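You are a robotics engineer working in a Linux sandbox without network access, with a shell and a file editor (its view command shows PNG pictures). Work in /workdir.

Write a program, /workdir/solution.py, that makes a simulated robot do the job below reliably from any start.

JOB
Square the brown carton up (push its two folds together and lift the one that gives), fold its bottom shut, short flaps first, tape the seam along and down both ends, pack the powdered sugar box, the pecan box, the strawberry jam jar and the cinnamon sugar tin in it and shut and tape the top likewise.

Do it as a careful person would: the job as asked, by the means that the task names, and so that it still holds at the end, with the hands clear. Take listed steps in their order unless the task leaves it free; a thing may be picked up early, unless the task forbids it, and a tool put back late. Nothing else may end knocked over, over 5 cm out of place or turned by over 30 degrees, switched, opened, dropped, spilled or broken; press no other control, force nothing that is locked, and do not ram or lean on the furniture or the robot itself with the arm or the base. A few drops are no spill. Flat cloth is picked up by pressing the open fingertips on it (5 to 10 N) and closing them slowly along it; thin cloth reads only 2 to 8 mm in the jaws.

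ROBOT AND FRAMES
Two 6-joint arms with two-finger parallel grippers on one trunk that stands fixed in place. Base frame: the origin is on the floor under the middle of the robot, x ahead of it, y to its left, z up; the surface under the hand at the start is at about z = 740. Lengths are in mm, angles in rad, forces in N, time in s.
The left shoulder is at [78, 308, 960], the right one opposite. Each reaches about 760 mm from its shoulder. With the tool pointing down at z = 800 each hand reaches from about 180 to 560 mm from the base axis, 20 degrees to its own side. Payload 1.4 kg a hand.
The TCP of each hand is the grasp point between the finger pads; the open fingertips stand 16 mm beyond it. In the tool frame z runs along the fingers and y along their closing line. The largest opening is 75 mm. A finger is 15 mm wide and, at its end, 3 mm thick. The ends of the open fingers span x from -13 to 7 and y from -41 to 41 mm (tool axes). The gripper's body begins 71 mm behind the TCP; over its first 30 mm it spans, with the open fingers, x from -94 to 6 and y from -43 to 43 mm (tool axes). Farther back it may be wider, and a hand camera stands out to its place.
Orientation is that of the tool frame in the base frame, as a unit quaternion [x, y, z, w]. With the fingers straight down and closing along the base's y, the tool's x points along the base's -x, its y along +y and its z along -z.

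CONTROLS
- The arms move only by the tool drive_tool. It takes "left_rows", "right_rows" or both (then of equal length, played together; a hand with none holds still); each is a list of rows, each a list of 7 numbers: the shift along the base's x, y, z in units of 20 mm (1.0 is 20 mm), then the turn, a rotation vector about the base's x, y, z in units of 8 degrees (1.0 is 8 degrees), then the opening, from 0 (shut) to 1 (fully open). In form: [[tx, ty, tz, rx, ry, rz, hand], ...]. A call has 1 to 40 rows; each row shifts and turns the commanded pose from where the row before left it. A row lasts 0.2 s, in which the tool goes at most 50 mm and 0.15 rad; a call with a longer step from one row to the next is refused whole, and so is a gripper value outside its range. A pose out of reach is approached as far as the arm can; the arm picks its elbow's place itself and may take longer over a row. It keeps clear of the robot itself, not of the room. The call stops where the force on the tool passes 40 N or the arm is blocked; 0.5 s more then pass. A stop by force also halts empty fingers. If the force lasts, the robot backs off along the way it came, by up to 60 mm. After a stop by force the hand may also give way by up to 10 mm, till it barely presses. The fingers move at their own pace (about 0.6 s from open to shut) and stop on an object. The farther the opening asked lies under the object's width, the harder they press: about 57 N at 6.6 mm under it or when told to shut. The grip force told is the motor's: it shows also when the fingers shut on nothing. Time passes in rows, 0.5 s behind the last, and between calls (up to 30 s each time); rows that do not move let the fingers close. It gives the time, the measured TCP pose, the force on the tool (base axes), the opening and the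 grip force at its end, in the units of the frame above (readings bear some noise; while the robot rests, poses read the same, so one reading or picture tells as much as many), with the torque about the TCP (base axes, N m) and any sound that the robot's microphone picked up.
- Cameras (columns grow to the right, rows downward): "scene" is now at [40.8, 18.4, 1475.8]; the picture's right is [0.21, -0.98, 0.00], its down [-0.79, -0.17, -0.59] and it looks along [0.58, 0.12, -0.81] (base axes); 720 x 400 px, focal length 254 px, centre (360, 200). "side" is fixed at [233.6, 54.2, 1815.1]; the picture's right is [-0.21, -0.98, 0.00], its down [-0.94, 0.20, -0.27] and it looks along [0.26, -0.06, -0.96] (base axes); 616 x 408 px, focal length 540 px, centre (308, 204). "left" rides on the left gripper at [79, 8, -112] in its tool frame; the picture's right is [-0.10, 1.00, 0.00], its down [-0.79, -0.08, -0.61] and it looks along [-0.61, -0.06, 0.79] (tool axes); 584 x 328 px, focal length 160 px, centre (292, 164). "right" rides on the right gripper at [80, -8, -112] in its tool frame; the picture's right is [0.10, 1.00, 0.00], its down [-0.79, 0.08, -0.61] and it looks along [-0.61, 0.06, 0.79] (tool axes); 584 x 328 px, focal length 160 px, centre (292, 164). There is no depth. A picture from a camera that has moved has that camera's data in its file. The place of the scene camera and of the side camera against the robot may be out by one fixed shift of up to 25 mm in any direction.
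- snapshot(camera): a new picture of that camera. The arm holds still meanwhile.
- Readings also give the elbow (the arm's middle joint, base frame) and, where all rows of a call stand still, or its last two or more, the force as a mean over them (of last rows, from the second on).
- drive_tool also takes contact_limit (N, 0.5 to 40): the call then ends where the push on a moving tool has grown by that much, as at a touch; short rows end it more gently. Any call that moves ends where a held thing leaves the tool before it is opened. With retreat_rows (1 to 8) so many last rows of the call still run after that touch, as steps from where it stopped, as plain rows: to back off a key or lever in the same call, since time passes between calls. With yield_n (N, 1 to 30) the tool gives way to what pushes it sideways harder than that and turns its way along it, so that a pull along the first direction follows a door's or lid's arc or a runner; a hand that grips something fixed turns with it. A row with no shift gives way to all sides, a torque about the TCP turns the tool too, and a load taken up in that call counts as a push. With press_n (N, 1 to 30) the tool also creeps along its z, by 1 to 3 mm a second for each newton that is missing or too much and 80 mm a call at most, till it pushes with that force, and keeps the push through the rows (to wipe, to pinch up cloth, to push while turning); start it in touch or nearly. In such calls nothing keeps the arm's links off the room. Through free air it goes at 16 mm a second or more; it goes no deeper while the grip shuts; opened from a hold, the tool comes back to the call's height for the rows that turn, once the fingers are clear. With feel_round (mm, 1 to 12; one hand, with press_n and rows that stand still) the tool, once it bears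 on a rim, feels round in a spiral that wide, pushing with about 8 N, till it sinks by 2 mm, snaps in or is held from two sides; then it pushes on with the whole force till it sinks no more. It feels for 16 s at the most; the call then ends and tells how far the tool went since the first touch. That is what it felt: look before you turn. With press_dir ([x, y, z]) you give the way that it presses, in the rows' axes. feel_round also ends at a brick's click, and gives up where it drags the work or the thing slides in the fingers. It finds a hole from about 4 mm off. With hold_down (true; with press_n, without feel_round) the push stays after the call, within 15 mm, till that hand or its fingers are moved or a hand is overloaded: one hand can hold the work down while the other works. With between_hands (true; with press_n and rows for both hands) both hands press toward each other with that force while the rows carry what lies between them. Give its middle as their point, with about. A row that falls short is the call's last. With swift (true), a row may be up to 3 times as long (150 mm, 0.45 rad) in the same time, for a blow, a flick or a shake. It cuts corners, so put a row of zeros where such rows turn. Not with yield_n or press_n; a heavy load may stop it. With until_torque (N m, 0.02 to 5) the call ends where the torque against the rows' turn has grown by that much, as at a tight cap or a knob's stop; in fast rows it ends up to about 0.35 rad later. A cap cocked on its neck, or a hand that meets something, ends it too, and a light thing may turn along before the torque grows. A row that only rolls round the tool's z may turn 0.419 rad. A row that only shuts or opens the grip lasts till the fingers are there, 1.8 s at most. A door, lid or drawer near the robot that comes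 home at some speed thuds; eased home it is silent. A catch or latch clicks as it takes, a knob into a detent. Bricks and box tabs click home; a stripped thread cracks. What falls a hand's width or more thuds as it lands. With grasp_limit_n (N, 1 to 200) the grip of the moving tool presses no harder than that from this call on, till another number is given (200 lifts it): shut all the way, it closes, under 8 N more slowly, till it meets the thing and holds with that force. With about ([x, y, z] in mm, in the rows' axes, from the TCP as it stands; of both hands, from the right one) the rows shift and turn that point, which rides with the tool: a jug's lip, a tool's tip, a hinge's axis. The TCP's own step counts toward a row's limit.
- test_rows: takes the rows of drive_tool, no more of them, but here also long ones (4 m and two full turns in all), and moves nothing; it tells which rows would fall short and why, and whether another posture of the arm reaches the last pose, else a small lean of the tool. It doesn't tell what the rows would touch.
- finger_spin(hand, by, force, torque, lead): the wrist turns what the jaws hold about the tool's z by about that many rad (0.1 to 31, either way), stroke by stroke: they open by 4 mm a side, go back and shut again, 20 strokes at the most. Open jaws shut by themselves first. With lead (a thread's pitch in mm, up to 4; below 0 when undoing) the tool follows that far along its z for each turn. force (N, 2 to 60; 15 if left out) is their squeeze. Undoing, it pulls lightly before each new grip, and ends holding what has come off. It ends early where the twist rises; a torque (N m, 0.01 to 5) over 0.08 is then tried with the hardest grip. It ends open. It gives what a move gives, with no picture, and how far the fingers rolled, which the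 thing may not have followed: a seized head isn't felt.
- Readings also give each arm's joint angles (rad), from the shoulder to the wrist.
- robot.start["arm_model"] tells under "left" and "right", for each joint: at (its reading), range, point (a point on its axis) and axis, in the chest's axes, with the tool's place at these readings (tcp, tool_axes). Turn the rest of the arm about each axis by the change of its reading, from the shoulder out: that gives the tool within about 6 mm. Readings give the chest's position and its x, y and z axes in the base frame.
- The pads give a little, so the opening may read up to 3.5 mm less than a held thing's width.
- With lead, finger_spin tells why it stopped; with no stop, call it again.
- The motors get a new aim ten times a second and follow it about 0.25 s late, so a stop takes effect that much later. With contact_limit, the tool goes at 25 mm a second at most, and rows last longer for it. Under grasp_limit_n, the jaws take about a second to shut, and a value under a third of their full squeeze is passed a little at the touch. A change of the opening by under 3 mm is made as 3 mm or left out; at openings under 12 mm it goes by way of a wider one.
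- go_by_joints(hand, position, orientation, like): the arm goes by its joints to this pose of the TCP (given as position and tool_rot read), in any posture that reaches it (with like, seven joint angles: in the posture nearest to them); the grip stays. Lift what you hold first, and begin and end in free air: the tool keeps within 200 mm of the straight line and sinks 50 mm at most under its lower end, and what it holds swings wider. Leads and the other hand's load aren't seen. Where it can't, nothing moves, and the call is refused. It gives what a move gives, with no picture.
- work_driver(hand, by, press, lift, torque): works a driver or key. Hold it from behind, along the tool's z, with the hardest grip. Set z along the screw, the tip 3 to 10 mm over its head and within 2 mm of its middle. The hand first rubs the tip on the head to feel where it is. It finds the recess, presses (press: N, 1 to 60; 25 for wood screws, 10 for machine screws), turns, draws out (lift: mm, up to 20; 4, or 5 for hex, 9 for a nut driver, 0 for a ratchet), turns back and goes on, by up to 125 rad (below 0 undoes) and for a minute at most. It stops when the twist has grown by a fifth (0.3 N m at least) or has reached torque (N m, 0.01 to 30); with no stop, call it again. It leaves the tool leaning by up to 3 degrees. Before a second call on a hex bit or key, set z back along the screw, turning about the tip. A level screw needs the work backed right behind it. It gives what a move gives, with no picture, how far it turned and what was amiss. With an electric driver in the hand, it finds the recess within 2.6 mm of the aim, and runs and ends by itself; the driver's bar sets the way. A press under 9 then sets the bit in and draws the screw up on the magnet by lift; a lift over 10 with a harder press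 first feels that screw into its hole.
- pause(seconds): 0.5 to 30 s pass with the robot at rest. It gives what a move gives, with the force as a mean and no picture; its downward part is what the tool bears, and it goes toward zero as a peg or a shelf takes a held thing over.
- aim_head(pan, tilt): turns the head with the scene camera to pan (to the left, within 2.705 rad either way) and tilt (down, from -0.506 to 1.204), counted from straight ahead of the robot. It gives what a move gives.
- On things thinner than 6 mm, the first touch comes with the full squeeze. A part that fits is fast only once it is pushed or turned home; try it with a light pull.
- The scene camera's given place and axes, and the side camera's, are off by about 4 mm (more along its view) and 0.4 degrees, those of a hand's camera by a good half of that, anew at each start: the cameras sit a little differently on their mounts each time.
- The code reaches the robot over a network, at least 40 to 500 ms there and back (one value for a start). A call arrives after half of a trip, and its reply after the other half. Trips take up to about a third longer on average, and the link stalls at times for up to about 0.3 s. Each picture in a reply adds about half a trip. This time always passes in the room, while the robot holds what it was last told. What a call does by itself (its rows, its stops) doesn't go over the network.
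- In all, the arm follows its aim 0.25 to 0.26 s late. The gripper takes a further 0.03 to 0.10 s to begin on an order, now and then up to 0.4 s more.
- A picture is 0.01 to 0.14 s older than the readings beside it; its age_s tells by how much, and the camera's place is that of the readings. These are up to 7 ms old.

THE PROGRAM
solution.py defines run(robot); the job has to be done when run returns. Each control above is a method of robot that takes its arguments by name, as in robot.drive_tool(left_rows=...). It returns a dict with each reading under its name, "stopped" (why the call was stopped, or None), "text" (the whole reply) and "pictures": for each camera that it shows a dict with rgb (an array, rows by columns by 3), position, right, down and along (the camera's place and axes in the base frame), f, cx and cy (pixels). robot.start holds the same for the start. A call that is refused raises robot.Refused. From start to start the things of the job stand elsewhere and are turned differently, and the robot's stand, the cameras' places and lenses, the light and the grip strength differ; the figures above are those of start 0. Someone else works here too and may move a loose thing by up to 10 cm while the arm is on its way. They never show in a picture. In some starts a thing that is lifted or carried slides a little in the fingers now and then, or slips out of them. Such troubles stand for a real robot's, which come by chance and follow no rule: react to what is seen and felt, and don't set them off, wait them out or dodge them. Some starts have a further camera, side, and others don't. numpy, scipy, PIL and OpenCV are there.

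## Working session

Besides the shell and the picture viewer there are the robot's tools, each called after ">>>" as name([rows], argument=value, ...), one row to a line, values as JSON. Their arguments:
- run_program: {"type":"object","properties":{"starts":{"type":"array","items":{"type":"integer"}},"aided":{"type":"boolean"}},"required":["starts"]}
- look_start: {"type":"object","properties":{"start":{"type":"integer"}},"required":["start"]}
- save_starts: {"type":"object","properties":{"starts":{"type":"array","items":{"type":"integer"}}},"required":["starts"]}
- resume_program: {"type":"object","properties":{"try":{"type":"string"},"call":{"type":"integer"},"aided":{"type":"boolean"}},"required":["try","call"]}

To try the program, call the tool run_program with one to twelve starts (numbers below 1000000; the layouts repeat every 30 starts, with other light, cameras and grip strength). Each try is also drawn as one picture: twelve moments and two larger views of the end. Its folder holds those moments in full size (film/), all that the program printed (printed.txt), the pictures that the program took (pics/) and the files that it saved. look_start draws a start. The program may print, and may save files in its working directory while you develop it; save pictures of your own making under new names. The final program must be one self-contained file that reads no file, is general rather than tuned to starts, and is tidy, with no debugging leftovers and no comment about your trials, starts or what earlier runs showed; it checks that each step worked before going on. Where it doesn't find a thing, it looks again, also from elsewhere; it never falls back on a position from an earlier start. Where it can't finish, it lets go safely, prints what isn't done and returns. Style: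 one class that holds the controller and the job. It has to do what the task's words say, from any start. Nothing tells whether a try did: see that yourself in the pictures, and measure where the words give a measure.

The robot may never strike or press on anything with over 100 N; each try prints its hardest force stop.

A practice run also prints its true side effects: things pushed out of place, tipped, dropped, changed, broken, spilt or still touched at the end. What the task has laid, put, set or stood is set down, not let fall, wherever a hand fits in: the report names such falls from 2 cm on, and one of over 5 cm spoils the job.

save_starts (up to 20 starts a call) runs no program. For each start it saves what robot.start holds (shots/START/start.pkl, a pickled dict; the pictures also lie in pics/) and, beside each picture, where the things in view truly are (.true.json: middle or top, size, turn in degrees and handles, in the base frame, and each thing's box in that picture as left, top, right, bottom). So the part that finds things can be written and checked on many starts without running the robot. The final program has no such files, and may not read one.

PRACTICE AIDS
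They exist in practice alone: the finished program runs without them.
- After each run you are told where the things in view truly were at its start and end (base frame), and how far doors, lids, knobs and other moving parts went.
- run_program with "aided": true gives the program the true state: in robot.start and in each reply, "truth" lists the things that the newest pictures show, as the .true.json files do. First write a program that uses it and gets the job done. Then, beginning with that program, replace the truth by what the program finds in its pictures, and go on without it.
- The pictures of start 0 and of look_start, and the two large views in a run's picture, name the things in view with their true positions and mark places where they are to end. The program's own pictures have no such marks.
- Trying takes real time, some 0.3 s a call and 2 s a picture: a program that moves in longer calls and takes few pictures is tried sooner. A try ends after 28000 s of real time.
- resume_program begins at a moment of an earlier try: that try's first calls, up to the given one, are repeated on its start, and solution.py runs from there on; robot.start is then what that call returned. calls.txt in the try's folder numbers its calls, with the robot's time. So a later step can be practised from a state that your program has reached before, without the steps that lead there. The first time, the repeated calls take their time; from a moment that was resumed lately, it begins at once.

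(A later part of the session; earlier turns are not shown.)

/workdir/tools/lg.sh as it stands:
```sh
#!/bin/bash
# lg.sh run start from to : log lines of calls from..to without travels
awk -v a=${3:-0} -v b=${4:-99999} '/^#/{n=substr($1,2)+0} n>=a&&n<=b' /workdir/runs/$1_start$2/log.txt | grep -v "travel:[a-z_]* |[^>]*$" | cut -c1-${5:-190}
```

```bash
cd /workdir; cat src/h_pack.py src/z_main.py
```

```text
    # ------------------------------------------------------------------ packing

    @staticmethod
    def on_thing(thing, rot, up=0.):
        """The open fingertips round the top of a thing, or so far over it."""
        beyond = rot[:, 2] * (14, 14, 0) * bool(thing.disc)
        return way(thing.foot + beyond + UP * (thing.size[2] - 11 + up), rot, TIP, min(OPEN, thing.size[0] + 22), ZERO)

    def choose_take(self, thing, blocks):
        """The right hand on a thing, tilted as it has to be inside the carton."""
        inward = atan2(*(self.arm['right'].base - thing.foot)[1::-1])
        cameras = [inward + by for by in (80, -80, 100, -100, 50, -50)]
        cameras = [thing.yaw + 90, thing.yaw - 90] if thing.period else cameras
        options = ((None, [self.on_thing(thing, tool(camera, 14, camera), up) for up in (0, 60)]) for camera in cameras)
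        return self.choose('right', options, blocks, bare=0, enough=10)

    def relay_places(self, thing, blocks):
        """The thing as it would stand at free places on the table or the tray, with the right hand's rate there."""
        tray, places = self.thing_block(self.tray), []
        others = [part for part in blocks[1:] if not np.allclose(part[0], tray[0])]
        grid = product(np.arange(self.edge + 40, 480, 14), range(-130, 101, 14))
        for x, y in sorted(grid, key=lambda place: math.dist(place, (375, -20))):
            inside = np.abs((vec(x, y, 0) - tray[0]) @ tray[1])[:2].max() < 100
            for yaw in range(0, thing.period or 1, 20):
                there = changed(thing, foot=vec(x, y, TABLE + 4 * inside), yaw=yaw)
                rim = there.foot + UP * 3 + thing.size * np.array([(a, b, 0) for a in (-.5, 0, .5) for b in (-.5, 0, .5)]) @ rot_z(yaw).T
                free = 90 - np.abs((rim - tray[0]) @ tray[1]).max() if inside else self.gaps(rim, [tray]).min() - 10
                if min(free, self.gaps(rim, others).min() - 12, rim[:, 0].min() - self.edge - 15) > 0:
                    places.append((self.choose_take(there, blocks)[0], there))
            if sum(worth >= 10 for worth, _ in places) > 40:
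                break
        return sorted(places, key=lambda place: -min(10, place[0]))[:60]

    def choose_relay(self, thing, blocks):
        """The left hand's grasp of a thing, as upright as can be, and where it sets it for the right one."""
        outward = atan2(*(thing.foot - self.arm['left'].base)[1::-1])
        cameras = [outward + by for by in (180, 150, -150, 120, -120)]
        cameras = [thing.yaw + 90, thing.yaw - 90] if thing.period else cameras
        places, best = self.relay_places(thing, blocks), (-1e9, None, None)
        for tilt, square in ((0, 1), (12, 1), (22, 1), (12, 0), (30, 1), (38, 1), (22, 0), (46, 1), (54, 1), (30, 0)):
            for camera in cameras:
                rot = tool(camera + 180 * (cos(camera - outward) < 0) if square else outward, tilt, camera)
                grasp = self.rate('left', [self.on_thing(thing, rot, up) for up in (0, 60)], blocks, 0, best[0])
                for (taken, there), half in product(places, range(0, 360, thing.period or 40)):
                    if min(grasp, taken) > best[0] and best[0] < 10:
                        there = changed(there, yaw=there.yaw + half)
                        ways = [self.on_thing(there, self.set_down(rot, there.yaw - thing.yaw), up) for up in (0, 60)]
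                        worth = min(grasp, taken, self.rate('left', ways, blocks, 0, best[0]))
                        best = max(best, (worth, rot, there), key=lambda option: option[0])
        return best

    @staticmethod
    def set_down(rot, turn):
        """A grasp's axes, turned, and tipped so that the thing, which the jaws have aligned, stands level."""
        return rot_z(turn) @ turned(np.cross(rot[:, 1], unit(rot[:, 1] * (1, 1, 0))) * 58) @ rot

    def choose_thing(self, things):
        """The first thing that can well be taken, the hand and its axes for it, and where the left one sets it."""
        best = (-1e9,)
        for thing in things:
            blocks = self.room(but=thing)
            worth, _, ways = self.choose_take(thing, blocks)
            options = [(worth + 3, thing, 'right', ways[0].rot, None)]
            if worth < 5:
                worth, rot, there = self.choose_relay(thing, blocks)
                options.append((worth, thing, 'left', rot, there))
            best = max(best, *options, key=lambda option: option[0])
            if best[0] >= 8:
                break
        return best[1:]

    def pick(self, thing, hand, rot):
        """Comes down over a thing, looking twice, grips it lightly and lifts it."""
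        low = self.on_thing(thing, rot)
        self.travel(hand, moved(low, UP * 60))
        for up, slack in ((60, 35), (22, 14)):
            self.go(8, **{hand: moved(low, UP * up)})
            yaw = thing.yaw
            if self.look_at(thing, hand) > slack:
                raise Trouble(f'the {thing.name} has been moved')
            low = self.on_thing(thing, rot_z(thing.yaw - yaw) @ low.rot)
        self.go(6, **{hand: [moved(low, UP * 20), low]})
        self.settle(hand)
        self.go(rows=7, squeeze=20, **{hand: way(grip=0)})
        if np.abs(self.width(hand) + 1.5 - thing.size[[0, 2 * bool(thing.period)]]).min() > 6:
            raise Trouble(f'the fingers have missed the {thing.name}')
        thing.held, thing.grasp = hand, low.rot
        self.load(hand, [self.thing_block(thing)], (1.2, thing.foot))
        self.go(10, **{hand: moved(low, UP * 60, grip=0)})

    def relay(self, thing):
        """Sets a thing down on the table or the tray."""
        hand, low = thing.held, self.on_thing(thing.relay, self.set_down(thing.grasp, thing.relay.yaw - thing.yaw))
        self.travel(hand, moved(low, UP * 50, grip=0), 25)
        self.go(8, **{hand: moved(low, UP * 14, grip=0)})
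        self.settle(hand)
        self.go(3, **{hand: [moved(low, -3 * UP, grip=0), way(force=-2 * UP)]})
        self.load(hand)
        thing.held, thing.foot, thing.yaw = None, thing.relay.foot, thing.relay.yaw
        self.go(rows=4, **{hand: way(grip=low.grip, force=ZERO)})
        self.go(12, **{hand: moved(low, UP * 60)})
        self.park(hand)

    def in_carton(self, thing, high, share, grip=0.):
        """The right fingertips over a thing's place in the carton, gone this share of the way to its row.

        Only the gripper's body enters the carton: its camera and its wrist stay above the flaps.
        """
        x, y, lean, tilt = (49, -25, -4, 14) if thing.disc else (47, 36, 15, 16)
        camera = 90 - 90 * thing.end
        rot = rot_x(lean * share ** 2 + np.interp(high, (140, 235), (0, 12))) @ tool(camera, tilt, camera)
        return way(self.at(x * thing.end, y * share, high), rot_z(self.carton.yaw) @ rot, TIP, grip)

    def stow(self, thing):
        """Stands what the right hand holds in its corner of the carton."""
        self.travel('right', self.in_carton(thing, 235, 0), 25)
        self.look()
        self.go(8, right=[self.in_carton(thing, high, 0) for high in (235, 190)])
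        self.line_up(right=self.in_carton(thing, 190, 0))
        low, loose = (47.5 if thing.disc else 40) - 3.5 * thing.end, thing.size[0] + 11
        self.go(7, right=[self.in_carton(thing, *stop) for stop in ((180, 0), (115, 0), (85, 1))])
        for share, slack in ((1, 12), (1.35 if thing.disc else 1.15, 12), (1, 45)):
            self.go(4, right=[self.in_carton(thing, high, share) for high in (68, low)])
            if self.place_of('right')[2] < low + slack:
                break
        else:
            self.go(7, right=[self.in_carton(thing, *stop) for stop in ((85, 1), (115, 0), (180, 0))])
            raise Trouble(f'the {thing.name} does not come down in the carton')
        self.load('right')
        thing.held, thing.done, thing.foot = None, True, self.where('right') * (1, 1, 0) + UP * (TABLE + 7)
        self.go(rows=4, right=self.in_carton(thing, low, share - .07, loose))
        self.go(7, right=[self.in_carton(thing, *stop, loose) for stop in ((70, .85), (110, 0), (215, 0))])

    def pack(self):
        """Takes a thing one stage on: into the carton, or first within the right hand's reach."""
        thing = next((thing for thing in self.things if thing.held), None)
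        if not thing:
            self.centre_open()
            self.park(*HANDS)
            looks = (self.find_things(view, 190, toppled) for toppled in (False, True) for view in self.glances())
            things = next(filter(None, looks), None)
            self.face_work()
            if not things:
                raise Trouble('a thing to be packed does not show')
            thing, hand, rot, there = self.choose_thing(things)
            thing.relay = there or changed(thing)
            self.pick(thing, hand, rot)
        if thing.held == 'left':
            self.relay(thing)
        else:
            self.stow(thing)

    # ------------------------------------------------------------------ the job

    def choose_spot(self):
        """The work spot: in reach of both hands, with room for the carton to turn beside the tray."""
        for y in range(-225, -266, -10):
            foot = vec(435 + (y + 225) / 4, y, TABLE)
            if self.gaps(foot[None], [self.thing_block(self.tray)])[0] > 145:
                break
        self.spot = Record(foot=foot, yaw=atan2(y - 300, foot[0] - 60) - 6.5)

    def withdraw(self, hand):
        """Draws a hand back out of the work; it keeps what it carries, but lets go of anything else."""
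        arm, rot = self.arm[hand], self.pose(hand)[1]
        if arm.cargo and self.width(hand) < 12:
            self.load(hand)
            for thing in (*self.things, self.gun):
                if thing.held == hand:
                    thing.held, thing.foot = None, vec(*self.pose(hand)[0][:2], TABLE)
                    thing.done = thing is not self.gun and (np.abs(self.place_of(hand)[:2]) < (85, 55)).all()
        if np.linalg.norm(self.aim(hand).point - self.aside(hand).point) > 30:
            if not arm.cargo and self.width(hand) > arm.grip + .8:
                self.go(rows=4, **{hand: way(self.where(hand), rot, arm.at, min(OPEN, self.width(hand) + 20), ZERO)})
            self.let_go(**{hand: UP * 70 if arm.cargo else UP * 10 - rot[:, 2] * 100})

    def back_off(self):
        """Takes both hands aside after trouble; what lies where is then in doubt."""
        self.lost += 1
        for move, *hand in ((self.withdraw, 'right'), (self.withdraw, 'left'), (self.park, 'left'),
                            (self.return_gun,), (self.park, 'right'), (self.park, *HANDS), (self.flee, 'left'),
                            (self.flee, 'right')):
            try:
                move(*hand)
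            except (Trouble, self.robot.Refused) as trouble:
                print('While backing off:', trouble)

    def goals(self):
        """The job in its order: what is to be done, whether it is, the step toward it, and how often to take it."""
        def closing(end, name):
            return [(f'fold the short {name} flaps', lambda: self.sealed > end or not self.open_shorts(),
                     self.fold_next_short, 8),
                    (f'fold the long {name} flaps', lambda: self.sealed > end or self.carton.taped, self.shut_flaps, 5),
                    (f'tape the {name}', lambda: self.sealed > end, self.tape_further, 10)]

        return [('find the things', lambda: self.spot, self.survey, 1),
                ('find the carton again', lambda: not self.lost, self.find_again, 40),
                ('measure the hands', lambda: self.calibrated, self.calibrate, 4),
                ('find the tape gun', lambda: self.gun.held or self.gun.seen, self.seek_gun, 12),
                ('lay the tape gun ready', self.gun_ready, self.ready_gun, 8),
                ('square the carton up', lambda: self.carton.hinge or self.carton.shear > 76, self.square_up, 8),
                ('stand the carton up', self.stands_ready, self.stand_up, 5),
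                *closing(0, 'bottom'),
                ('turn the carton over', lambda: self.carton.hinge == HINGE_UPRIGHT, self.turn_over, 5),
                ('pack the things', lambda: all(thing.done for thing in self.things), self.pack, 24),
                *closing(1, 'top'),
                ('put the tape gun back', lambda: self.gun.done, self.put_gun_back, 4)]

    def take_step(self, name, step):
        try:
            step()
        except (Trouble, self.robot.Refused) as trouble:
            print(f'Trouble with "{name}": {trouble}')
            if self.spot:
                self.back_off()

    def give_up(self, undone):
        """Sets down what the hands hold, and tells what is left to do."""
        for thing in self.things:
            if thing.held:
                self.take_step(f'set the {thing.name} down', lambda: self.relay(thing))
        if self.gun.home and (self.gun.held or self.gun.seen):
            self.take_step('put the tape gun back', lambda: (self.return_gun(), self.put_gun_back()))
        print('Not done:', '; '.join(undone))

    def work(self):
        """Takes the step toward the first goal that is not met, again and again."""
        goals = self.goals()
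        attempts = [0] * len(goals)
        while (k := next((k for k, goal in enumerate(goals) if not goal[1]()), None)) is not None:
            name, _, step, most = goals[k]
            if attempts[k] == most:
                return self.give_up([name] + [goal[0] for goal in goals[k + 1:] if not self.calibrated or not goal[1]()])
            self.attempt = attempts[k]
            attempts[k] += 1
            self.take_step(name, step)
        print('The carton is packed, and taped at both ends.')


def run(robot):
    Packer(robot).work()
```

```bash
cd /workdir; cat src/c_things.py
```

```text
    # ------------------------------------------------------------------ seeing the carton

    @staticmethod
    def carton_values(carton):
        return vec(*carton.foot[:2], carton.yaw, carton.shear, 0, 0, 0, *carton.flaps.values(), *carton.under.values())

    @staticmethod
    def carton_from(carton, values):
        return changed(carton, foot=vec(*values[:2], TABLE), yaw=values[2], shear=values[3] if values[3] > 8 else FLAT,
                       flaps=dict(zip(SIDES, values[7:11])))

    @staticmethod
    def carton_plates(carton, values):
        """The carton's faces for (x, y, yaw, shear, rise, two tilts, four flaps, the four at the other end)."""
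        axes, shear = rot_z(values[2]), values[3]
        if carton.hinge:
            middle = vec(*values[:2], TABLE + carton.hinge - 51.5)
        else:
            middle, axes = vec(*values[:2], TABLE) + axes @ vec(70 * cos(shear), 0, CARD + 70 * sin(shear)), axes @ rot_x(90)
        upper, lower = dict(zip(SIDES, values[7:11])), dict(zip(SIDES, values[11:]))
        plates = tube_plates(middle, axes, shear, upper, lower, carton.shear == FLAT)
        return shifted(plates, middle, vec(0, 0, *values[4:7], 0))

    @staticmethod
    def carton_spread(carton, shift, loose):
        """How far each of the carton's values may be off; a loose carton may hang askew in a hand."""
        flat = carton.shear == FLAT
        flaps = [.5 if flat or carton.taped else 4 if carton.hinge else 2] * 4
        under = [.5 if flat or carton.under['near'] > 45 else 2.5] * 4
        return vec(shift, shift, shift / 2.5, 0.3 if flat else 3, *vec(1, .4, .4) * (6 if loose else 1), *flaps, *under)

    def track(self, view, carton, shift, loose=False):
        """Fits the carton to one picture; tells the fit, with the carton that it gives."""
        fit = self.fit(view, lambda values: self.carton_plates(carton, values), self.carton_values(carton),
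                       np.diag(self.carton_spread(carton, shift, loose) ** 2), BROWN)
        fit.carton = self.carton_from(carton, fit.values)
        return fit

    def swing_flaps(self, view, carton, names):
        """The carton with each of these flaps at the angle where it best matches the picture."""
        def worth(option):
            marks = self.contours(view, self.carton_plates(option, self.carton_values(option)))
            return (self.match(view, BROWN, 1, marks.pixels, marks.layer) - .25).sum()

        for name in names:
            now = carton.flaps[name]
            options = [changed(carton, flaps={**carton.flaps, name: angle})
                       for angle in (now, *range(-6, 125 if name in HANDS else 95, 6))]
            carton = max(options, key=lambda option: worth(option) - min(1.5, abs(option.flaps[name] - now) / 10))
        return carton

    def find_carton(self, view, shapes, middle, reach):
        """The best fit of any of these shapes, turned any way, within reach of a place."""
        rough = []
        for shape in shapes:
            rest = self.carton_values(shape)[3:]
            stand_out = self.scan(view, lambda v: self.carton_plates(shape, vec(*v, *rest)), 'card', middle, reach, -90, 180)
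            grid = product(*(at + vec(-80, 0, 80) for at in middle[:2]), (-135, -90, -45, 0))
            for (x, y, yaw), shift in [(place.values, 8) for place in stand_out] + [(place, 40) for place in grid]:
                rough.append(self.track(view, changed(shape, foot=vec(x, y, TABLE), yaw=yaw), shift))
        rough.sort(key=lambda fit: (.4 - fit.share) * fit.points)
        return max((self.track(view, fit.carton, 8) for fit in rough[:4]), key=lambda fit: fit.score)

    def other_shapes(self):
        """How else the carton may lie or stand at this point of the job."""
        def shape(hinge, flaps, under):
            return changed(self.carton, hinge=hinge, shear=88, flaps=flaps, under=under, taped=flaps is SHUT)

        if any(thing.done for thing in self.things):
            return []
        if not self.sealed:
            return [shape(0, STRAIGHT, STRAIGHT), shape(HINGE_INVERTED, STRAIGHT, STRAIGHT)]
        return [shape(0, STRAIGHT, SHUT), shape(HINGE_UPRIGHT, STRAIGHT, SHUT), shape(HINGE_INVERTED, SHUT, STRAIGHT)]

    def look(self, *hands, flaps=(), shears=(), anyhow=False, loose=False, least=.5):
        """Measures the carton, and these hands against it.

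        It may have other angles at these flaps, have one of these shears, or lie anyhow.
        """
        cameras = ['scene', *(hand for hand in hands if hand != self.gun.held)]
        views, old = [self.picture(camera) for camera in cameras], self.carton
        fit = max((self.track(views[0], changed(old, shear=shear), shift, loose)
                   for shear, shift in product((old.shear, *shears), (8, 30))), key=lambda fit: fit.score)
        if flaps:
            fit = self.track(views[0], self.swing_flaps(views[0], fit.carton, flaps), 8, loose)
        if fit.share < (.6 if anyhow else .52):
            other = self.find_carton(views[0], [fit.carton, *self.other_shapes() * anyhow], old.foot, 140)
            fit = other if other.share > .5 and other.score > fit.score + 3 else fit
        if fit.share < .42 and fit.points > 40:
            raise Trouble('the carton does not show as it should')
        carton = fit.carton
        values, _ = self.measure(views, lambda values: self.carton_plates(carton, values),
                                 self.carton_values(carton), self.carton_spread(carton, 4, loose), BROWN, least)
        self.carton, self.views = self.carton_from(carton, values), dict(zip(cameras, views))
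        if self.gun.held in hands:
            self.sight_roller(views[0])

    def look_at_flaps(self, **how):
        """Looks at the standing carton with no hand on it: long flaps that stay down are held by tape."""
        self.look(flaps=('near', 'far'), **how)
        flaps = self.carton.flaps
        taped = flaps['near'] + flaps['far'] > 140
        self.carton = changed(self.carton, taped=taped, flaps=dict(SHUT) if taped else flaps)

    def carried(self, w, old):
        """A waypoint that was meant for the carton as it was thought to stand before."""
        turn = rot_z(self.carton.yaw - old.yaw)
        return changed(w, point=self.carton.foot + turn @ (w.point - old.foot), rot=turn @ w.rot)

    def line_up(self, **ways):
        """Takes hands to waypoints close to the carton, and puts them right by what the cameras show."""
        for hand, w in ways.items():
            if np.linalg.norm(self.aim(hand).point - w.point) > 45:
                self.travel(hand, w)
        for _ in range(3):
            old = self.carton
            self.go(10, **ways)
            self.settle(*ways)
            self.look(*ways)
            if np.linalg.norm(self.carton.foot - old.foot) > 30 or abs(self.carton.yaw - old.yaw) > 12:
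                raise Trouble('the carton is not where it was')
            ways = {hand: self.carried(w, old) for hand, w in ways.items()}
            miss = max(np.linalg.norm(self.aim(hand).point - w.point) for hand, w in ways.items())
            if miss < 9:
                break
        if miss > 3:
            self.go(10, **ways)

    def tape_shows(self, camera, xs=(), end=0):
        """Whether tape shows on the seam at these places along it, and at three down an end wall.

        Tape is redder than the card beside it; where it gleams, it is bluer as well.
        """
        view, top = self.views[camera], self.carton.hinge + 6
        points = np.array([self.at(x, 0, top) for x in xs]
                          + [self.at(104 * end, 0, top - down) for down in (11, 26, 42) if end])
        on, beside = (np.median([[self.read(channel, self.project(view, points + self.along(0, y, 0)))
                                  for channel in cv2.split(view.light)] for y in ys], 0)
                      for ys in ((-15, -9, 9, 15), (-48, -40, 40, 48)))
        red, green, blue = on - beside
        return (red - green + .75 * np.maximum(0, blue - green) > .045) & self.shows(view, points)

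    # ------------------------------------------------------------------ seeing the other things

    def thing_plates(self, thing, foot, yaw, whole=True):
        """A thing's faces, or only what shows in its tint. A round thing that has a turn lies on its side."""
        radius, height = thing.size[0] / 2, thing.size[2]
        if thing is self.gun:
            return placed(GUN_RED, foot, rot_z(yaw))
        if not thing.disc:
            return box_plates(*self.thing_block(changed(thing, foot=foot, yaw=yaw)))
        if thing.period:
            return placed(can_plates(-UP * height / 2, radius, height), foot + UP * radius, rot_z(yaw) @ rot_y(90))
        label = disc_plates(foot + UP * height, thing.disc, True)
        return np.vstack([label, can_plates(foot, radius, height - .3)]) if whole else label

    def find(self, view, thing, middle, reach, others=()):
        """Looks for a thing near a place and apart from others, and notes where it is if it shows."""
        def build(values, whole=True):
            return self.thing_plates(thing, vec(*values[:2], middle[2] + sum(values[3:])), values[2], whole)

        best, values = .2 if thing.disc else .16, None
        tint = 'tape' if thing.disc and thing.period else thing.tint
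        for place in self.scan(view, lambda v: build(v, False), tint, middle, reach, thing.yaw, thing.period):
            fit = self.fit(view, build, vec(*place.values, 0), np.diag(np.square((5, 5, 4, 2.5))), thing.edges)
            apart = all(math.dist(fit.values[:2], other.foot[:2]) > 42 for other in others)
            worth = place.score * fit.share * fit.points / max(20, len(self.contours(view, build(fit.values), False).rim))
            if apart and worth > best:
                best, values = worth, fit.values
        if values is not None:
            thing.foot = vec(*values[:2], middle[2])
            thing.yaw += wrap(values[2] - thing.yaw, thing.period) if thing.period else 0
        return values is not None

    def look_at(self, thing, hand):
        """Measures a thing and the hand against it; tells how far it is from where it was thought to be."""
        def build(values):
            return self.thing_plates(thing, vec(*values[:2], thing.foot[2]), values[2])

        self.settle(hand)
        view, old = self.picture(hand), vec(*thing.foot[:2], thing.yaw)
        near, far = (self.fit(view, lambda v: shifted(build(v[:3]), view.pivot, v[3:]), vec(*old, *np.zeros(6)),
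                              np.diag(vec(shift, shift, 5, *HAND_DOUBT * 1.3) ** 2), thing.edges) for shift in (6, 30))
        start = far.values[:3] if far.score > near.score + 4 else old
        values, fits = self.measure([view], build, start, (6, 6, 4), thing.edges, .4)
        if not fits[hand].good:
            raise Trouble(f'the {thing.name} is not where it was')
        thing.foot, thing.yaw = vec(*values[:2], thing.foot[2]), values[2] * bool(thing.period)
        return math.dist(values[:2], old[:2])

    def gun_in_hand(self, hold):
        """The gun's origin and axes, for a pose of the right tool in the gun's own frame."""
        point, rot = self.pose('right')
        return point - rot @ hold.rot.T @ hold.point, rot @ hold.rot.T

    def check_hold(self):
        """Measures how the gun lies in the fingers; tells by how many degrees it has turned in them."""
        def slid(move):
            return way(TAPING_HOLD.point + move[:3], turned(move[3:]) @ TAPING_HOLD.rot)

        hold = self.gun.hold
        start = vec(*(hold.point - TAPING_HOLD.point), *turn_of(hold.rot @ TAPING_HOLD.rot.T)) * (1, 0, 0, 0, 1, 0)
        fit = self.fit(self.picture('right', cargo=False), lambda move: placed(GUN_RED, *self.gun_in_hand(slid(move))),
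                       start, np.diag(np.square((6, 2, 3, 1.5, 4, 1.5))), 'red')
        if fit.share > .5:
            self.gun.hold = slid(fit.values)
        return np.linalg.norm(turn_of(self.gun.hold.rot @ TAPING_HOLD.rot.T))

    def sight_roller(self, view):
        """Puts the right hand's place right by where the scene camera shows the gun, across its line of sight."""
        origin, axes = self.gun_in_hand(self.gun.hold)
        middle, roller = origin + axes @ vec(30, 0, 29), origin + axes @ ROLLER
        fit = self.fit(view, lambda move: shifted(placed(GUN_RED, origin, axes), middle, move),
                       np.zeros(6), np.diag(np.square((5, 5, 5, 2, 2, 2))), 'red')
        if fit.share > .5:
            miss = middle + fit.values[:3] + turned(fit.values[3:]) @ (roller - middle) - roller
            sight = unit(roller - view.place)
            self.arm['right'].bias = self.arm['right'].bias + miss - sight * (miss @ sight)

    def find_edge(self, view):
        """The table's near edge: the last place, going out, that is much darker than its top."""
        points = np.array([[(x, y, TABLE) for y in range(-500, 301, 20)] for x in range(120, 460, 4)])
        red = np.quantile(self.read(view.light[..., 0], self.project(view, points)), .65, axis=1)
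        return points[np.flatnonzero(red < red[-12:].mean() - .3).max(initial=0), 0, 0] + 4

    def find_things(self, view, reach=150, toppled=False):
        """Finds the tray and the things still to be packed, upright or toppled, and tells which of these show."""
        if self.sealed:
            corners = [self.at(*corner) for corner in product((-102, 102), (-72, 72), (0, 180))]
            cv2.fillConvexPoly(view.free, cv2.convexHull(np.int32(self.project(view, np.array(corners)))), 0)
        tray, found = self.tray, []
        self.find(view, tray, *((vec(480, 130, TABLE), 280) if tray.foot is None else (tray.foot, reach)))
        for thing in self.things if tray.foot is not None else ():
            middle = tray.foot + UP * 4 if thing.foot is None else thing.foot
            thing.period = 180 * (toppled or not thing.disc)
            if not thing.done and not thing.held and self.find(view, thing, middle, reach, found):
                found.append(thing)
        return found

    def find_gun(self, middle, reach):
        """Looks for the tape gun near a place, from the right hand and then from the head."""
        self.gun.seen = any(self.find(self.picture(camera), self.gun, middle, reach) for camera in ('right', 'scene'))
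        return self.gun.seen

    def seek_gun(self):
        """Looks for the tape gun round where it last was, with the right hand at one place after another."""
        for lookout in (self.aside('right'), LOOKOUT, moved(LOOKOUT, vec(-70, -80, 0))):
            self.travel('right', lookout)
            if self.find_gun(self.gun.foot, 200):
                return
        raise Trouble('the tape gun does not show')

    def face_work(self, turn=GLANCES[0]):
        if np.abs(vec(*self.reply['head pan, tilt']) - turn).max() > .03:
            self.call('aim_head', pan=turn[0], tilt=turn[1])

    def glances(self):
        """Pictures of the table with the head turned the usual way, then other ways."""
        for turn in GLANCES:
            self.face_work(turn)
            yield self.picture('scene')

    def find_again(self):
        """Looks for the carton, however it may lie now."""
        self.face_work(GLANCES[(self.lost - 1) % 3])
        if self.carton.hinge:
            self.look_at_flaps(shears=() if self.sealed or self.folded else (55, 70, 85), anyhow=True)
        else:
            self.look(shears=(FLAT, 20, 35, 50, 65, 78, 88), anyhow=True)
        self.face_work()
        self.lost = 0

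    def survey(self):
        """Finds the table's edge, the flat carton, the tray with the things, and the tape gun."""
        flat = Record(foot=ZERO, yaw=-90, shear=FLAT, hinge=0, flaps=STRAIGHT, under=STRAIGHT, taped=False)
        for hand in HANDS:
            self.step(hand, UP * max(0, 970 - self.where(hand)[2]))
        self.go(40, by_joints=True, left=self.aside('left'), right=LOOKOUT)
        for view in self.glances():
            self.edge = self.edge or self.find_edge(view)
            fit = self.find_carton(view, [flat], vec(470, -230, TABLE), 240)
            self.carton = fit.carton if fit.share > .5 else self.carton
            self.find_things(view)
            self.find_gun(vec(490, -560, TABLE), 200)
            missing = [thing.name for thing in (self.tray, *self.things, self.gun) if thing.foot is None]
            if self.carton and not missing:
                self.face_work()
                return self.choose_spot()
        raise Trouble('nothing shows of the ' + ', '.join(missing or ['carton']))

    def show_carton(self, hand, roll):
        """Has a hand, rolled so far, look at the flat carton; tells whether that gave a clear fit."""
        middle = self.at(70, 0, 130)
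        out = unit((middle - self.arm[hand].base) * (1, 1, 0))
        heading = atan2(out[1], out[0])
        options = ((None, [way(middle - out * back, tool(heading, tilt, heading + roll), grip=OPEN)])
                   for back, tilt in product(range(30, 400, 30), (0, 15, 30, 44)))
        self.park(HANDS[hand == 'left'])
        self.travel(hand, self.choose(hand, options, self.room(), 0, 12)[2][0])
        self.look(hand, least=.555)
        return self.views[hand].share > 0

    def calibrate(self):
        """Shows each hand the flat carton twice, to learn how far off the joints and the scene camera read."""
        for hand, rolls in (('right', (180, 105, 145, -120)), ('left', (-90, -150, 150, -120))):
            clear = 0
            for roll in rolls:
                clear += clear < 2 and self.show_carton(hand, roll)
        self.park(*HANDS)
        self.look()
        self.find_things(self.views['scene'], 60)
        self.find_gun(self.gun.foot, 60)
        self.choose_rest()
        self.calibrated = True
```

```bash
cd /workdir; cat src/f_tape.py; cat runs/106_start37/printed.txt | head -40; cat runs/106_start40/printed.txt | head -40
```

```text
    # ------------------------------------------------------------------ taping

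    def on_gun(self, up, grip, **otherwise):
        """The right hand round the tape gun's handle, or so far over it."""
        gun = changed(self.gun, **otherwise)
        point = gun.foot + rot_z(gun.yaw) @ gun.hold.point + vec(-.08, .08, 1) * up
        return way(point, rot_z(gun.yaw) @ gun.hold.rot, grip=grip, force=ZERO)

    def aim_at_gun(self, holds, places):
        """Chooses a hold in which the arm can take the gun and bring it to some places (foot, yaw).

        The hand turns on the handle as far as the arm needs; the jaws will turn the gun along.
        """
        def option(turn, hold):
            twisted = changed(hold, rot=rot_z(turn) @ hold.rot)
            return (hold, twisted), [self.on_gun(70, OPEN, hold=twisted),
                                     *(self.on_gun(30, 0, hold=hold, foot=foot, yaw=yaw) for foot, yaw in places)]

        options = (option(*choice) for choice in product((0, -6, 6, -12, 12, -18, -24), holds))
        hold, self.gun.hold = self.choose('right', options, enough=9)[1]
        return hold

    def take_gun(self, holds, lift, *places):
        """Comes down over the gun's handle, looking twice, grips it and lifts it."""
        gun = self.gun
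        gun.seen, hold = False, self.aim_at_gun(holds, places)
        self.travel('right', self.on_gun(70, OPEN))
        if self.look_at(gun, 'right') > 45:
            raise Trouble('the tape gun has been moved')
        self.aim_at_gun([hold], ())
        self.go(12, right=[self.on_gun(70, OPEN), self.on_gun(40, OPEN)])
        if self.look_at(gun, 'right') > 25:
            raise Trouble('the tape gun has been moved')
        self.go(10, right=[self.on_gun(38, OPEN), self.on_gun(0, OPEN)])
        if gun.home is None:
            gun.home = self.arm['right'].q - self.arm['right'].offset, hold
        self.go(rows=5, right=way(grip=0), squeeze=200)
        if abs(self.width('right') - 22) > 6:
            raise Trouble('the right fingers have missed the tape gun')
        gun.held, gun.hold = 'right', hold
        gun.foot, gun.yaw = self.gun_place(self.aim('right').point, self.aim('right').rot, hold)
        axes = rot_z(gun.yaw)
        self.load('right', [block(gun.foot, axes, *part) for part in GUN_PARTS], (4.5, gun.foot + axes @ vec(20, -5, 25)))
        self.go(12, right=self.on_gun(lift, 0))

    @staticmethod
    def gun_place(point, rot, hold):
        """Where the gun lies (foot, yaw) when the tool has this pose on it."""
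        yaw = atan2(*(rot @ hold.rot.T)[1::-1, 0])
        return vec(*(point - rot_z(yaw) @ hold.point)[:2], TABLE), yaw

    def set_gun(self, place, lift):
        """Carries the gun to a place (foot, yaw) at this height, and sets it down."""
        self.gun.foot, self.gun.yaw = place
        if np.linalg.norm(self.aim('right').point - self.on_gun(lift, 0).point) > 190:
            self.travel('right', self.on_gun(130, 0), 30)
        self.go(12, right=[self.on_gun(lift, 0), self.on_gun(8, 0)])
        self.settle('right')
        self.go(3, right=self.on_gun(-2, 0))
        self.load('right')
        self.gun.held, self.gun.seen = None, True
        self.go(rows=3, right=self.on_gun(0, 0))
        self.go(rows=4, right=way(grip=OPEN))
        self.go(15, right=self.on_gun(110, OPEN))

    def move_gun(self, place):
        if not self.gun.held:
            self.take_gun(MOVING_HOLDS, 30, place)
        self.set_gun(place, 30)

    def choose_rest(self):
        """A place for the gun that is clear of the work, and turned so that the wrist can take it for taping."""
        x, y = self.gun.foot[:2]
        y = np.clip(np.clip(self.tray.foot[1] - 730, -715, -595), y - 150, y)
        foot = vec(min(np.clip(x, 470, 530), self.edge + 225, y + 1170), y, TABLE)
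        self.gun.rest = foot, atan2(foot[1] + 260, foot[0] - 100) + 62

    def gun_ready(self):
        """Whether the gun is in the hand, at its rest, or no longer needed."""
        gun = self.gun
        return (gun.held or self.sealed == 2
                or math.dist(gun.foot, gun.rest[0]) < 35 and abs(wrap(gun.yaw - gun.rest[1])) < 12)

    def ready_gun(self):
        self.move_gun(self.gun.rest)
        self.park('right')
        self.look()

    def return_gun(self):
        if self.gun.held:
            self.set_gun(self.gun.rest, 40)

    def put_gun_back(self):
        """Lays the gun where the arm first took it."""
        q, hold = self.gun.home
        self.move_gun(self.gun_place(*self.forward('right', q + self.arm['right'].offset)[:2], hold))
        self.gun.seen = False
        if self.look_at(self.gun, 'right') > 25:
            raise Trouble('the tape gun does not lie in its place')
        self.park(*HANDS)
        self.gun.done = self.gun.seen = True

    def on_seam(self, x, z, lean, push=0., press=0.):
        """The gun's roller in the seam's plane, z above the shut flaps, the handle leaning to the right."""
        axes, hold = frame(self.along(0, -1, 0), self.along(-sin(lean), 0, -cos(lean))), self.gun.hold
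        return way(self.at(x, self.veer + .6 * press, self.carton.hinge + 6 + z), axes @ hold.rot, (ROLLER - hold.point) @ hold.rot, 0,
                   self.along(push, 0, -press))

    def backstop(self, out=0., push=0.):
        """The left fingertips on the left end wall, across from the roller."""
        return way(self.at(-104 - out, 0, self.carton.hinge - 22), self.tool(0, 62, 180), TIP, 0,
                   self.along(push, 0, 0))

    def roll(self, pace, *stops, **others):
        """Takes the roller through stops in the seam's plane, and then measures where it has got to."""
        self.go(pace, right=[self.on_seam(*stop) for stop in stops], **others)
        self.look('right')
        self.veer = np.clip(self.veer - .7 * self.place_of('right')[1], -9, 9)

    def bring_gun(self, *stop, **others):
        """Brings the roller to a stop, with a new grip on the gun if it has turned in the fingers."""
        self.veer = 0
        for last in (False, True):
            if not self.gun.held:
                self.take_gun([TAPING_HOLD], 130)
            if np.linalg.norm(self.aim('right').point - self.on_seam(*stop).point) > 45:
                self.travel('right', self.on_seam(*stop), 30)
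            if self.check_hold() < 14 or last:
                return self.line_up(right=self.on_seam(*stop), **others)
            self.return_gun()

    def roll_seam(self, end, harder=0):
        """Rolls tape from the seam's right end; starts farther out, or presses harder, till it shows there."""
        self.look()
        x, press = 84 if self.tape_shows('scene', [93])[0] else 95, 6.5 + harder
        for _ in range(4):
            self.bring_gun(x, 34, 5)
            self.roll(3, (x, 11, 5), (x, 11, 5, 0, press))
            if self.place_of('right')[2] < self.carton.hinge + 6:
                raise Trouble('the roller has slipped off the carton')
            self.roll(4, (x, 11, 5, -1, press), ((x + end) / 2, 11, 5, -1, press))
            self.go(4, right=self.on_seam(end, 11, 5, -1, press))
            self.go(8, right=[self.on_seam(end, 11, 5), self.on_seam(end, 45, 5), self.on_seam(125, 60, 5)])
            self.look()
            inner, outer = self.tape_shows('scene', (76, 93))
            if inner and outer:
                return
            x, press, end = (x + 5, press, 60) if inner else (84 if outer else x, min(11, press + 2), end)
        raise Trouble('no tape shows on the end of the seam')

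    def roll_end(self, harder):
        """Rolls tape down the right end wall while the left hand backs the carton."""
        push, top, low = 6 + harder, -18 + harder, -50 - harder
        self.bring_gun(145, top, 10, left=self.backstop(40))
        self.roll(5, (122, top, 10), left=self.backstop(7))
        self.go(3, right=self.on_seam(115, top, 10), left=self.backstop())
        self.roll(4, (115, top, 10, -push / 2), (115, top, 10, -push),
                  left=[self.backstop(0, push / 2), self.backstop(0, push)])
        self.roll(3, (115, top + 2, 10, -push), (115, -34, 10, -push, 1))
        if self.place_of('right')[0] < 90:
            raise Trouble('the roller has slipped off the end wall')
        self.go(3, right=self.on_seam(115, low, 10, -push, 1))
        self.go(5, right=[self.on_seam(116, -47, 10), self.on_seam(135, -42, 10)],
                left=[self.backstop(), self.backstop(15)])
        self.go(12, right=[self.on_seam(135, 30, 7), self.on_seam(125, 60, 5)], left=self.backstop(60))

    def inspect_tape(self):
        """Whether there is tape on the left end, the seam's left and right part, and the right end."""
        options = ((None, [way(self.at(x, 55, self.carton.hinge + z), self.tool(heading, tilt, heading + 180), grip=OPEN)])
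                   for z, x, heading, tilt in product((-15, 15), (200, 185), (120, 100, 80), (22, 30, 38)))
        self.park('left')
        self.travel('right', self.choose('right', options, self.room(), 0, 25)[2][0])
        self.look('right')
        seam = self.tape_shows('scene', np.linspace(-93, 93, 12))
        return (self.tape_shows('scene', end=-1).all(), seam[:6].all(), seam[6:].all(),
                self.tape_shows('right', end=1).all())

    def tape_further(self):
        """Tapes what is bare on the right; when all is taped there, first turns the carton half round."""
        end = seam = False
        if not self.gun.held or self.astray(30, 9):
            self.return_gun()
            self.centre_shut()
            left_end, left, seam, end = self.inspect_tape()
            if left_end and left and seam and end:
                self.sealed, self.folded = self.sealed + 1, []
                return
            if seam and end:
                self.bring_to_spot(1)
                self.centre_shut()
                end, seam = left_end, left
        harder = max(0, self.attempt - 1) % 3 * 1.5
        if not end:
            self.roll_end(harder)
        if not seam:
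            self.roll_seam(-15, harder)
        self.return_gun()
Trouble with "fold the long bottom flaps": stopped in row 7 (right hand): the held thing left the tool; the commanded pose is now the measured one
Trouble with "tape the bottom": stopped in row 12 (right hand): the held thing left the tool; the commanded pose is now the measured one
Trouble with "lay the tape gun ready": the right hand cannot reach where it has to go
Trouble with "lay the tape gun ready": the right hand cannot reach where it has to go
Trouble with "lay the tape gun ready": the right hand cannot reach where it has to go
Trouble with "lay the tape gun ready": the right hand cannot reach where it has to go
Trouble with "lay the tape gun ready": the right hand cannot reach where it has to go
fith@0 meha@6 lata@22 sqca@39 stca@85 fosh@109 fosh@122 folo@138! fica@215 fita@216 folo@218 tabo@261 tabo@302! fica@357 fita@358 lata@360! fica@360 fita@361 lata@363! fica@363 fita@364 lata@366! fica@366 fita@367 lata@369! fica@369 fita@370 lata@372! end@372 real 504s cpu 49 | c 430,-218,126 yaw -62 th 89 
Trouble with "tape the bottom": the roller has slipped off the end wall
Trouble with "tape the bottom": the roller has slipped off the end wall
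Trouble with "tape the bottom": the roller has slipped off the carton
Trouble with "tape the bottom": the roller has slipped off the carton
Trouble with "tape the bottom": the roller has slipped off the carton
Trouble with "tape the bottom": the roller has slipped off the carton
Trouble with "tape the bottom": the roller has slipped off the carton
fith@0 meha@6 lata@25 sqca@42 stca@69 fosh@86 fosh@101 folo@117 tabo@202 tabo@282! fica@377 tabo@378! fica@436 tabo@437! fica@511 tabo@512! fica@544 tabo@545! fica@580 tabo@581! fica@613 tabo@614! end@649 real 910s cpu 114 | c 433,-219,126 yaw -66 th 92 
```

```bash
cd /workdir; tools/lg.sh 106 37 300 372 230; grep -n "gun\|Gun" runs/106_start37/log.txt | head -5
```

```text
#300 set_gun:10 r(378,-205,36) e(4,0,8) F(0,0,0) w22 | c 441,-207,126 yaw -55 th 89 
#301 set_gun:11 r(372,-206,31) e(-2,-1,3) F(0,0,1) w75 | c 441,-207,126 yaw -55 th 89 
#302 set_gun:12 r(362,-207,140) e(0,1,2) F(-1,-1,1) w75 | c 441,-207,126 yaw -55 th 89 
== tape the bottom 1 (call 302)
  #306 look s59 r69 r(201,58,160)d(6,2,-3) err(5,-1,0,-1) 
   tape scene {} ....########
   tape scene {'end': -1} ...
   tape right {'end': 1} ###
  #315 look s53 l69 r64 l(-42,100,156)d(5,2,-1) r(-2,-103,149)d(0,-3,-1) err(6,-1,-1,1) 
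#317 bring_to_spot:8 l(-51,77,147) e(-9,3,-12) F(1,-1,2) w0 r(3,-74,152) e(3,0,1) F(0,1,-1) w0 | c 446,-205,126 yaw -54 th 89 
#318 bring_to_spot:9 l(-51,74,148) e(-9,0,-10) F(2,-4,2) w0 r(2,-72,153) e(2,2,3) F(-1,4,-1) w0 | c 446,-204,127 yaw -54 th 89 
#319 bring_to_spot:10 l(-81,-46,147) e(-9,4,-12) F(11,0,-2) w0 r(71,-23,153) e(-8,-2,3) F(-3,0,-2) w0 | c 423,-217,128 yaw -143 th 89 
  #320 look s52 err(-1,-2,-1,0) 
#321 bring_to_spot:19 l(-10,68,148) e(-1,9,-11) F(0,-6,1) w0 r(-4,-86,153) e(1,8,3) F(0,3,-1) w0 | c 425,-225,128 yaw -142 th 89 
  #322 look s54 err(-2,-2,-2,1) 
#323 bring_to_spot:19 l(12,76,148) e(-7,10,-10) F(0,-3,2) w0 r(-3,-79,155) e(3,7,4) F(1,3,-2) w0 | c 425,-226,128 yaw -142 th 89 
#324 let_go:bring_to_spot l(-13,127,148) e(-4,8,-11) F(0,1,3) w0 r(-36,-112,205) e(1,0,1) F(0,0,-1) w0 | c 423,-223,126 yaw -143 th 89 
  #325 look s58 err(-2,-2,-1,0) 
  #334 look s59 l71 r62 l(-135,-41,158)d(-3,1,-1) r(131,-3,152)d(1,-4,0) err(2,3,-1,0) 
#336 bring_to_spot:8 l(-106,-51,145) e(-2,-9,-13) F(0,1,3) w0 r(107,0,151) e(3,0,1) F(-1,0,-2) w0 | c 424,-223,126 yaw -143 th 89 
#337 bring_to_spot:9 l(-104,-51,146) e(0,-9,-12) F(4,2,3) w0 r(105,0,152) e(1,0,1) F(-5,-1,-1) w0 | c 425,-223,127 yaw -142 th 89 
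#338 bring_to_spot:10 l(16,-111,150) e(-2,-9,-9) F(1,11,-2) w0 r(5,101,153) e(1,-8,2) F(0,-3,-1) w0 | c 419,-224,128 yaw -52 th 89 
  #339 look s57 err(2,-2,0,-3) 
#340 bring_to_spot:19 l(-105,18,147) e(-10,-4,-11) F(3,0,2) w0 r(108,-6,152) e(-7,3,2) F(-3,1,-2) w0 | c 422,-228,127 yaw -53 th 89 
  #341 look s61 err(1,-2,0,-1) 
#342 bring_to_spot:19 l(-103,48,149) e(-9,-6,-10) F(2,0,3) w0 r(104,-5,153) e(-5,1,3) F(-3,2,-2) w0 | c 432,-221,128 yaw -62 th 89 
#343 let_go:bring_to_spot l(-160,16,148) e(-8,-3,-11) F(-1,0,3) w0 r(135,-40,205) e(-1,1,2) F(0,0,0) w0 | c 430,-218,126 yaw -62 th 89 
  #344 look s59 err(2,-1,0,-1) 
  #346 look_at tape  r81/70 d(0,1,-2) (1,0,0)
#347 take_gun:8 r(385,-147,70) e(-2,0,1) F(0,0,1) w75 | c 430,-218,126 yaw -62 th 89 
  #350 look_at tape  r82/69 d(2,-2,-1) (0,0,0)
#351 take_gun:11 r(391,-146,34) e(1,0,5) F(0,0,-1) w75 | c 430,-218,126 yaw -62 th 89 
#352 take_gun:14 r(393,-146,34) e(3,0,5) F(0,0,-1) w22 | c 430,-218,126 yaw -62 th 89 
#353 take_gun:21 l(-154,16,149) e(-9,-3,-10) F(0,0,2) w0 r(383,-138,13) e(8,12,39) F(0,0,-7) w0 R(416,29,-146) | c 430,-218,126 yaw -62 th 89   >>stopped in row 12 (right hand): the held thing left the tool; the commanded pose is 
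!! TROUBLE stopped in row 12 (right hand): the held thing left the tool; the commanded pose is now the measured one
#354 let_go:withdraw r(387,-181,302) e(14,3,6) F(1,0,-1) w0 | c 430,-218,126 yaw -62 th 89 
#355 let_go:withdraw l(-248,25,192) e(0,-1,1) F(0,0,0) w0 | c 430,-218,126 yaw -62 th 89 
== find the carton again 1 (call 357)
  #358 look s63 err(2,-1,0,-1) n=84/90 f=90/90
== find the tape gun 1 (call 358)
  #360 find r tape  True (4,-12,-1)
== lay the tape gun ready 1 (call 360)
   aim_at_gun -50 (namespace(point=arr
!! TROUBLE the right hand cannot reach where it has to go
== find the carton again 2 (call 360)
  #361 look s62 err(2,-1,0,-1) n=84/90 f=90/90
== find the tape gun 2 (call 361)
  #363 find r tape  True (1,-9,-1)
== lay the tape gun ready 2 (call 363)
   aim_at_gun -49 (namespace(point=arr
!! TROUBLE the right hand cannot reach where it has to go
== find the carton again 3 (call 363)
  #364 look s62 err(2,-1,0,-1) n=84/90 f=90/90
== find the tape gun 3 (call 364)
  #366 find r tape  True (1,-9,1)
== lay the tape gun ready 3 (call 366)
   aim_at_gun -52 (namespace(point=arr
!! TROUBLE the right hand cannot reach where it has to go
== find the carton again 4 (call 366)
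  #367 look s62 err(2,-1,0,-1) n=84/90 f=90/90
== find the tape gun 4 (call 367)
  #369 find r tape  True (-1,-9,1)
== lay the tape gun ready 4 (call 369)
   aim_at_gun -51 (namespace(point=arr
!! TROUBLE the right hand cannot reach where it has to go
== find the carton again 5 (call 369)
  #370 look s62 err(2,-1,0,-1) n=84/90 f=90/90
== find the tape gun 5 (call 370)
  #372 find r tape  True (-1,-9,0)
== lay the tape gun ready 5 (call 372)
   aim_at_gun -51 (namespace(point=arr
!! TROUBLE the right hand cannot reach where it has to go
14:== lay the tape gun ready 0 (call 22)
16:#26 take_gun:8 r(436,-51,69) e(-1,-1,0) F(0,0,1) w75 | c 527,-157,6 yaw -93 th 2 
18:#28 take_gun:11 r(439,-52,28) e(0,-2,-1) F(0,0,0) w75 | c 527,-157,6 yaw -93 th 2 
19:#29 take_gun:14 r(440,-51,28) e(1,-2,-1) F(0,0,0) w22 | c 527,-157,6 yaw -93 th 2 
20:#30 take_gun:21 r(440,-47,59) e(3,5,6) F(0,-1,0) w22 R(411,160,60) | c 527,-157,6 yaw -93 th 2 
```

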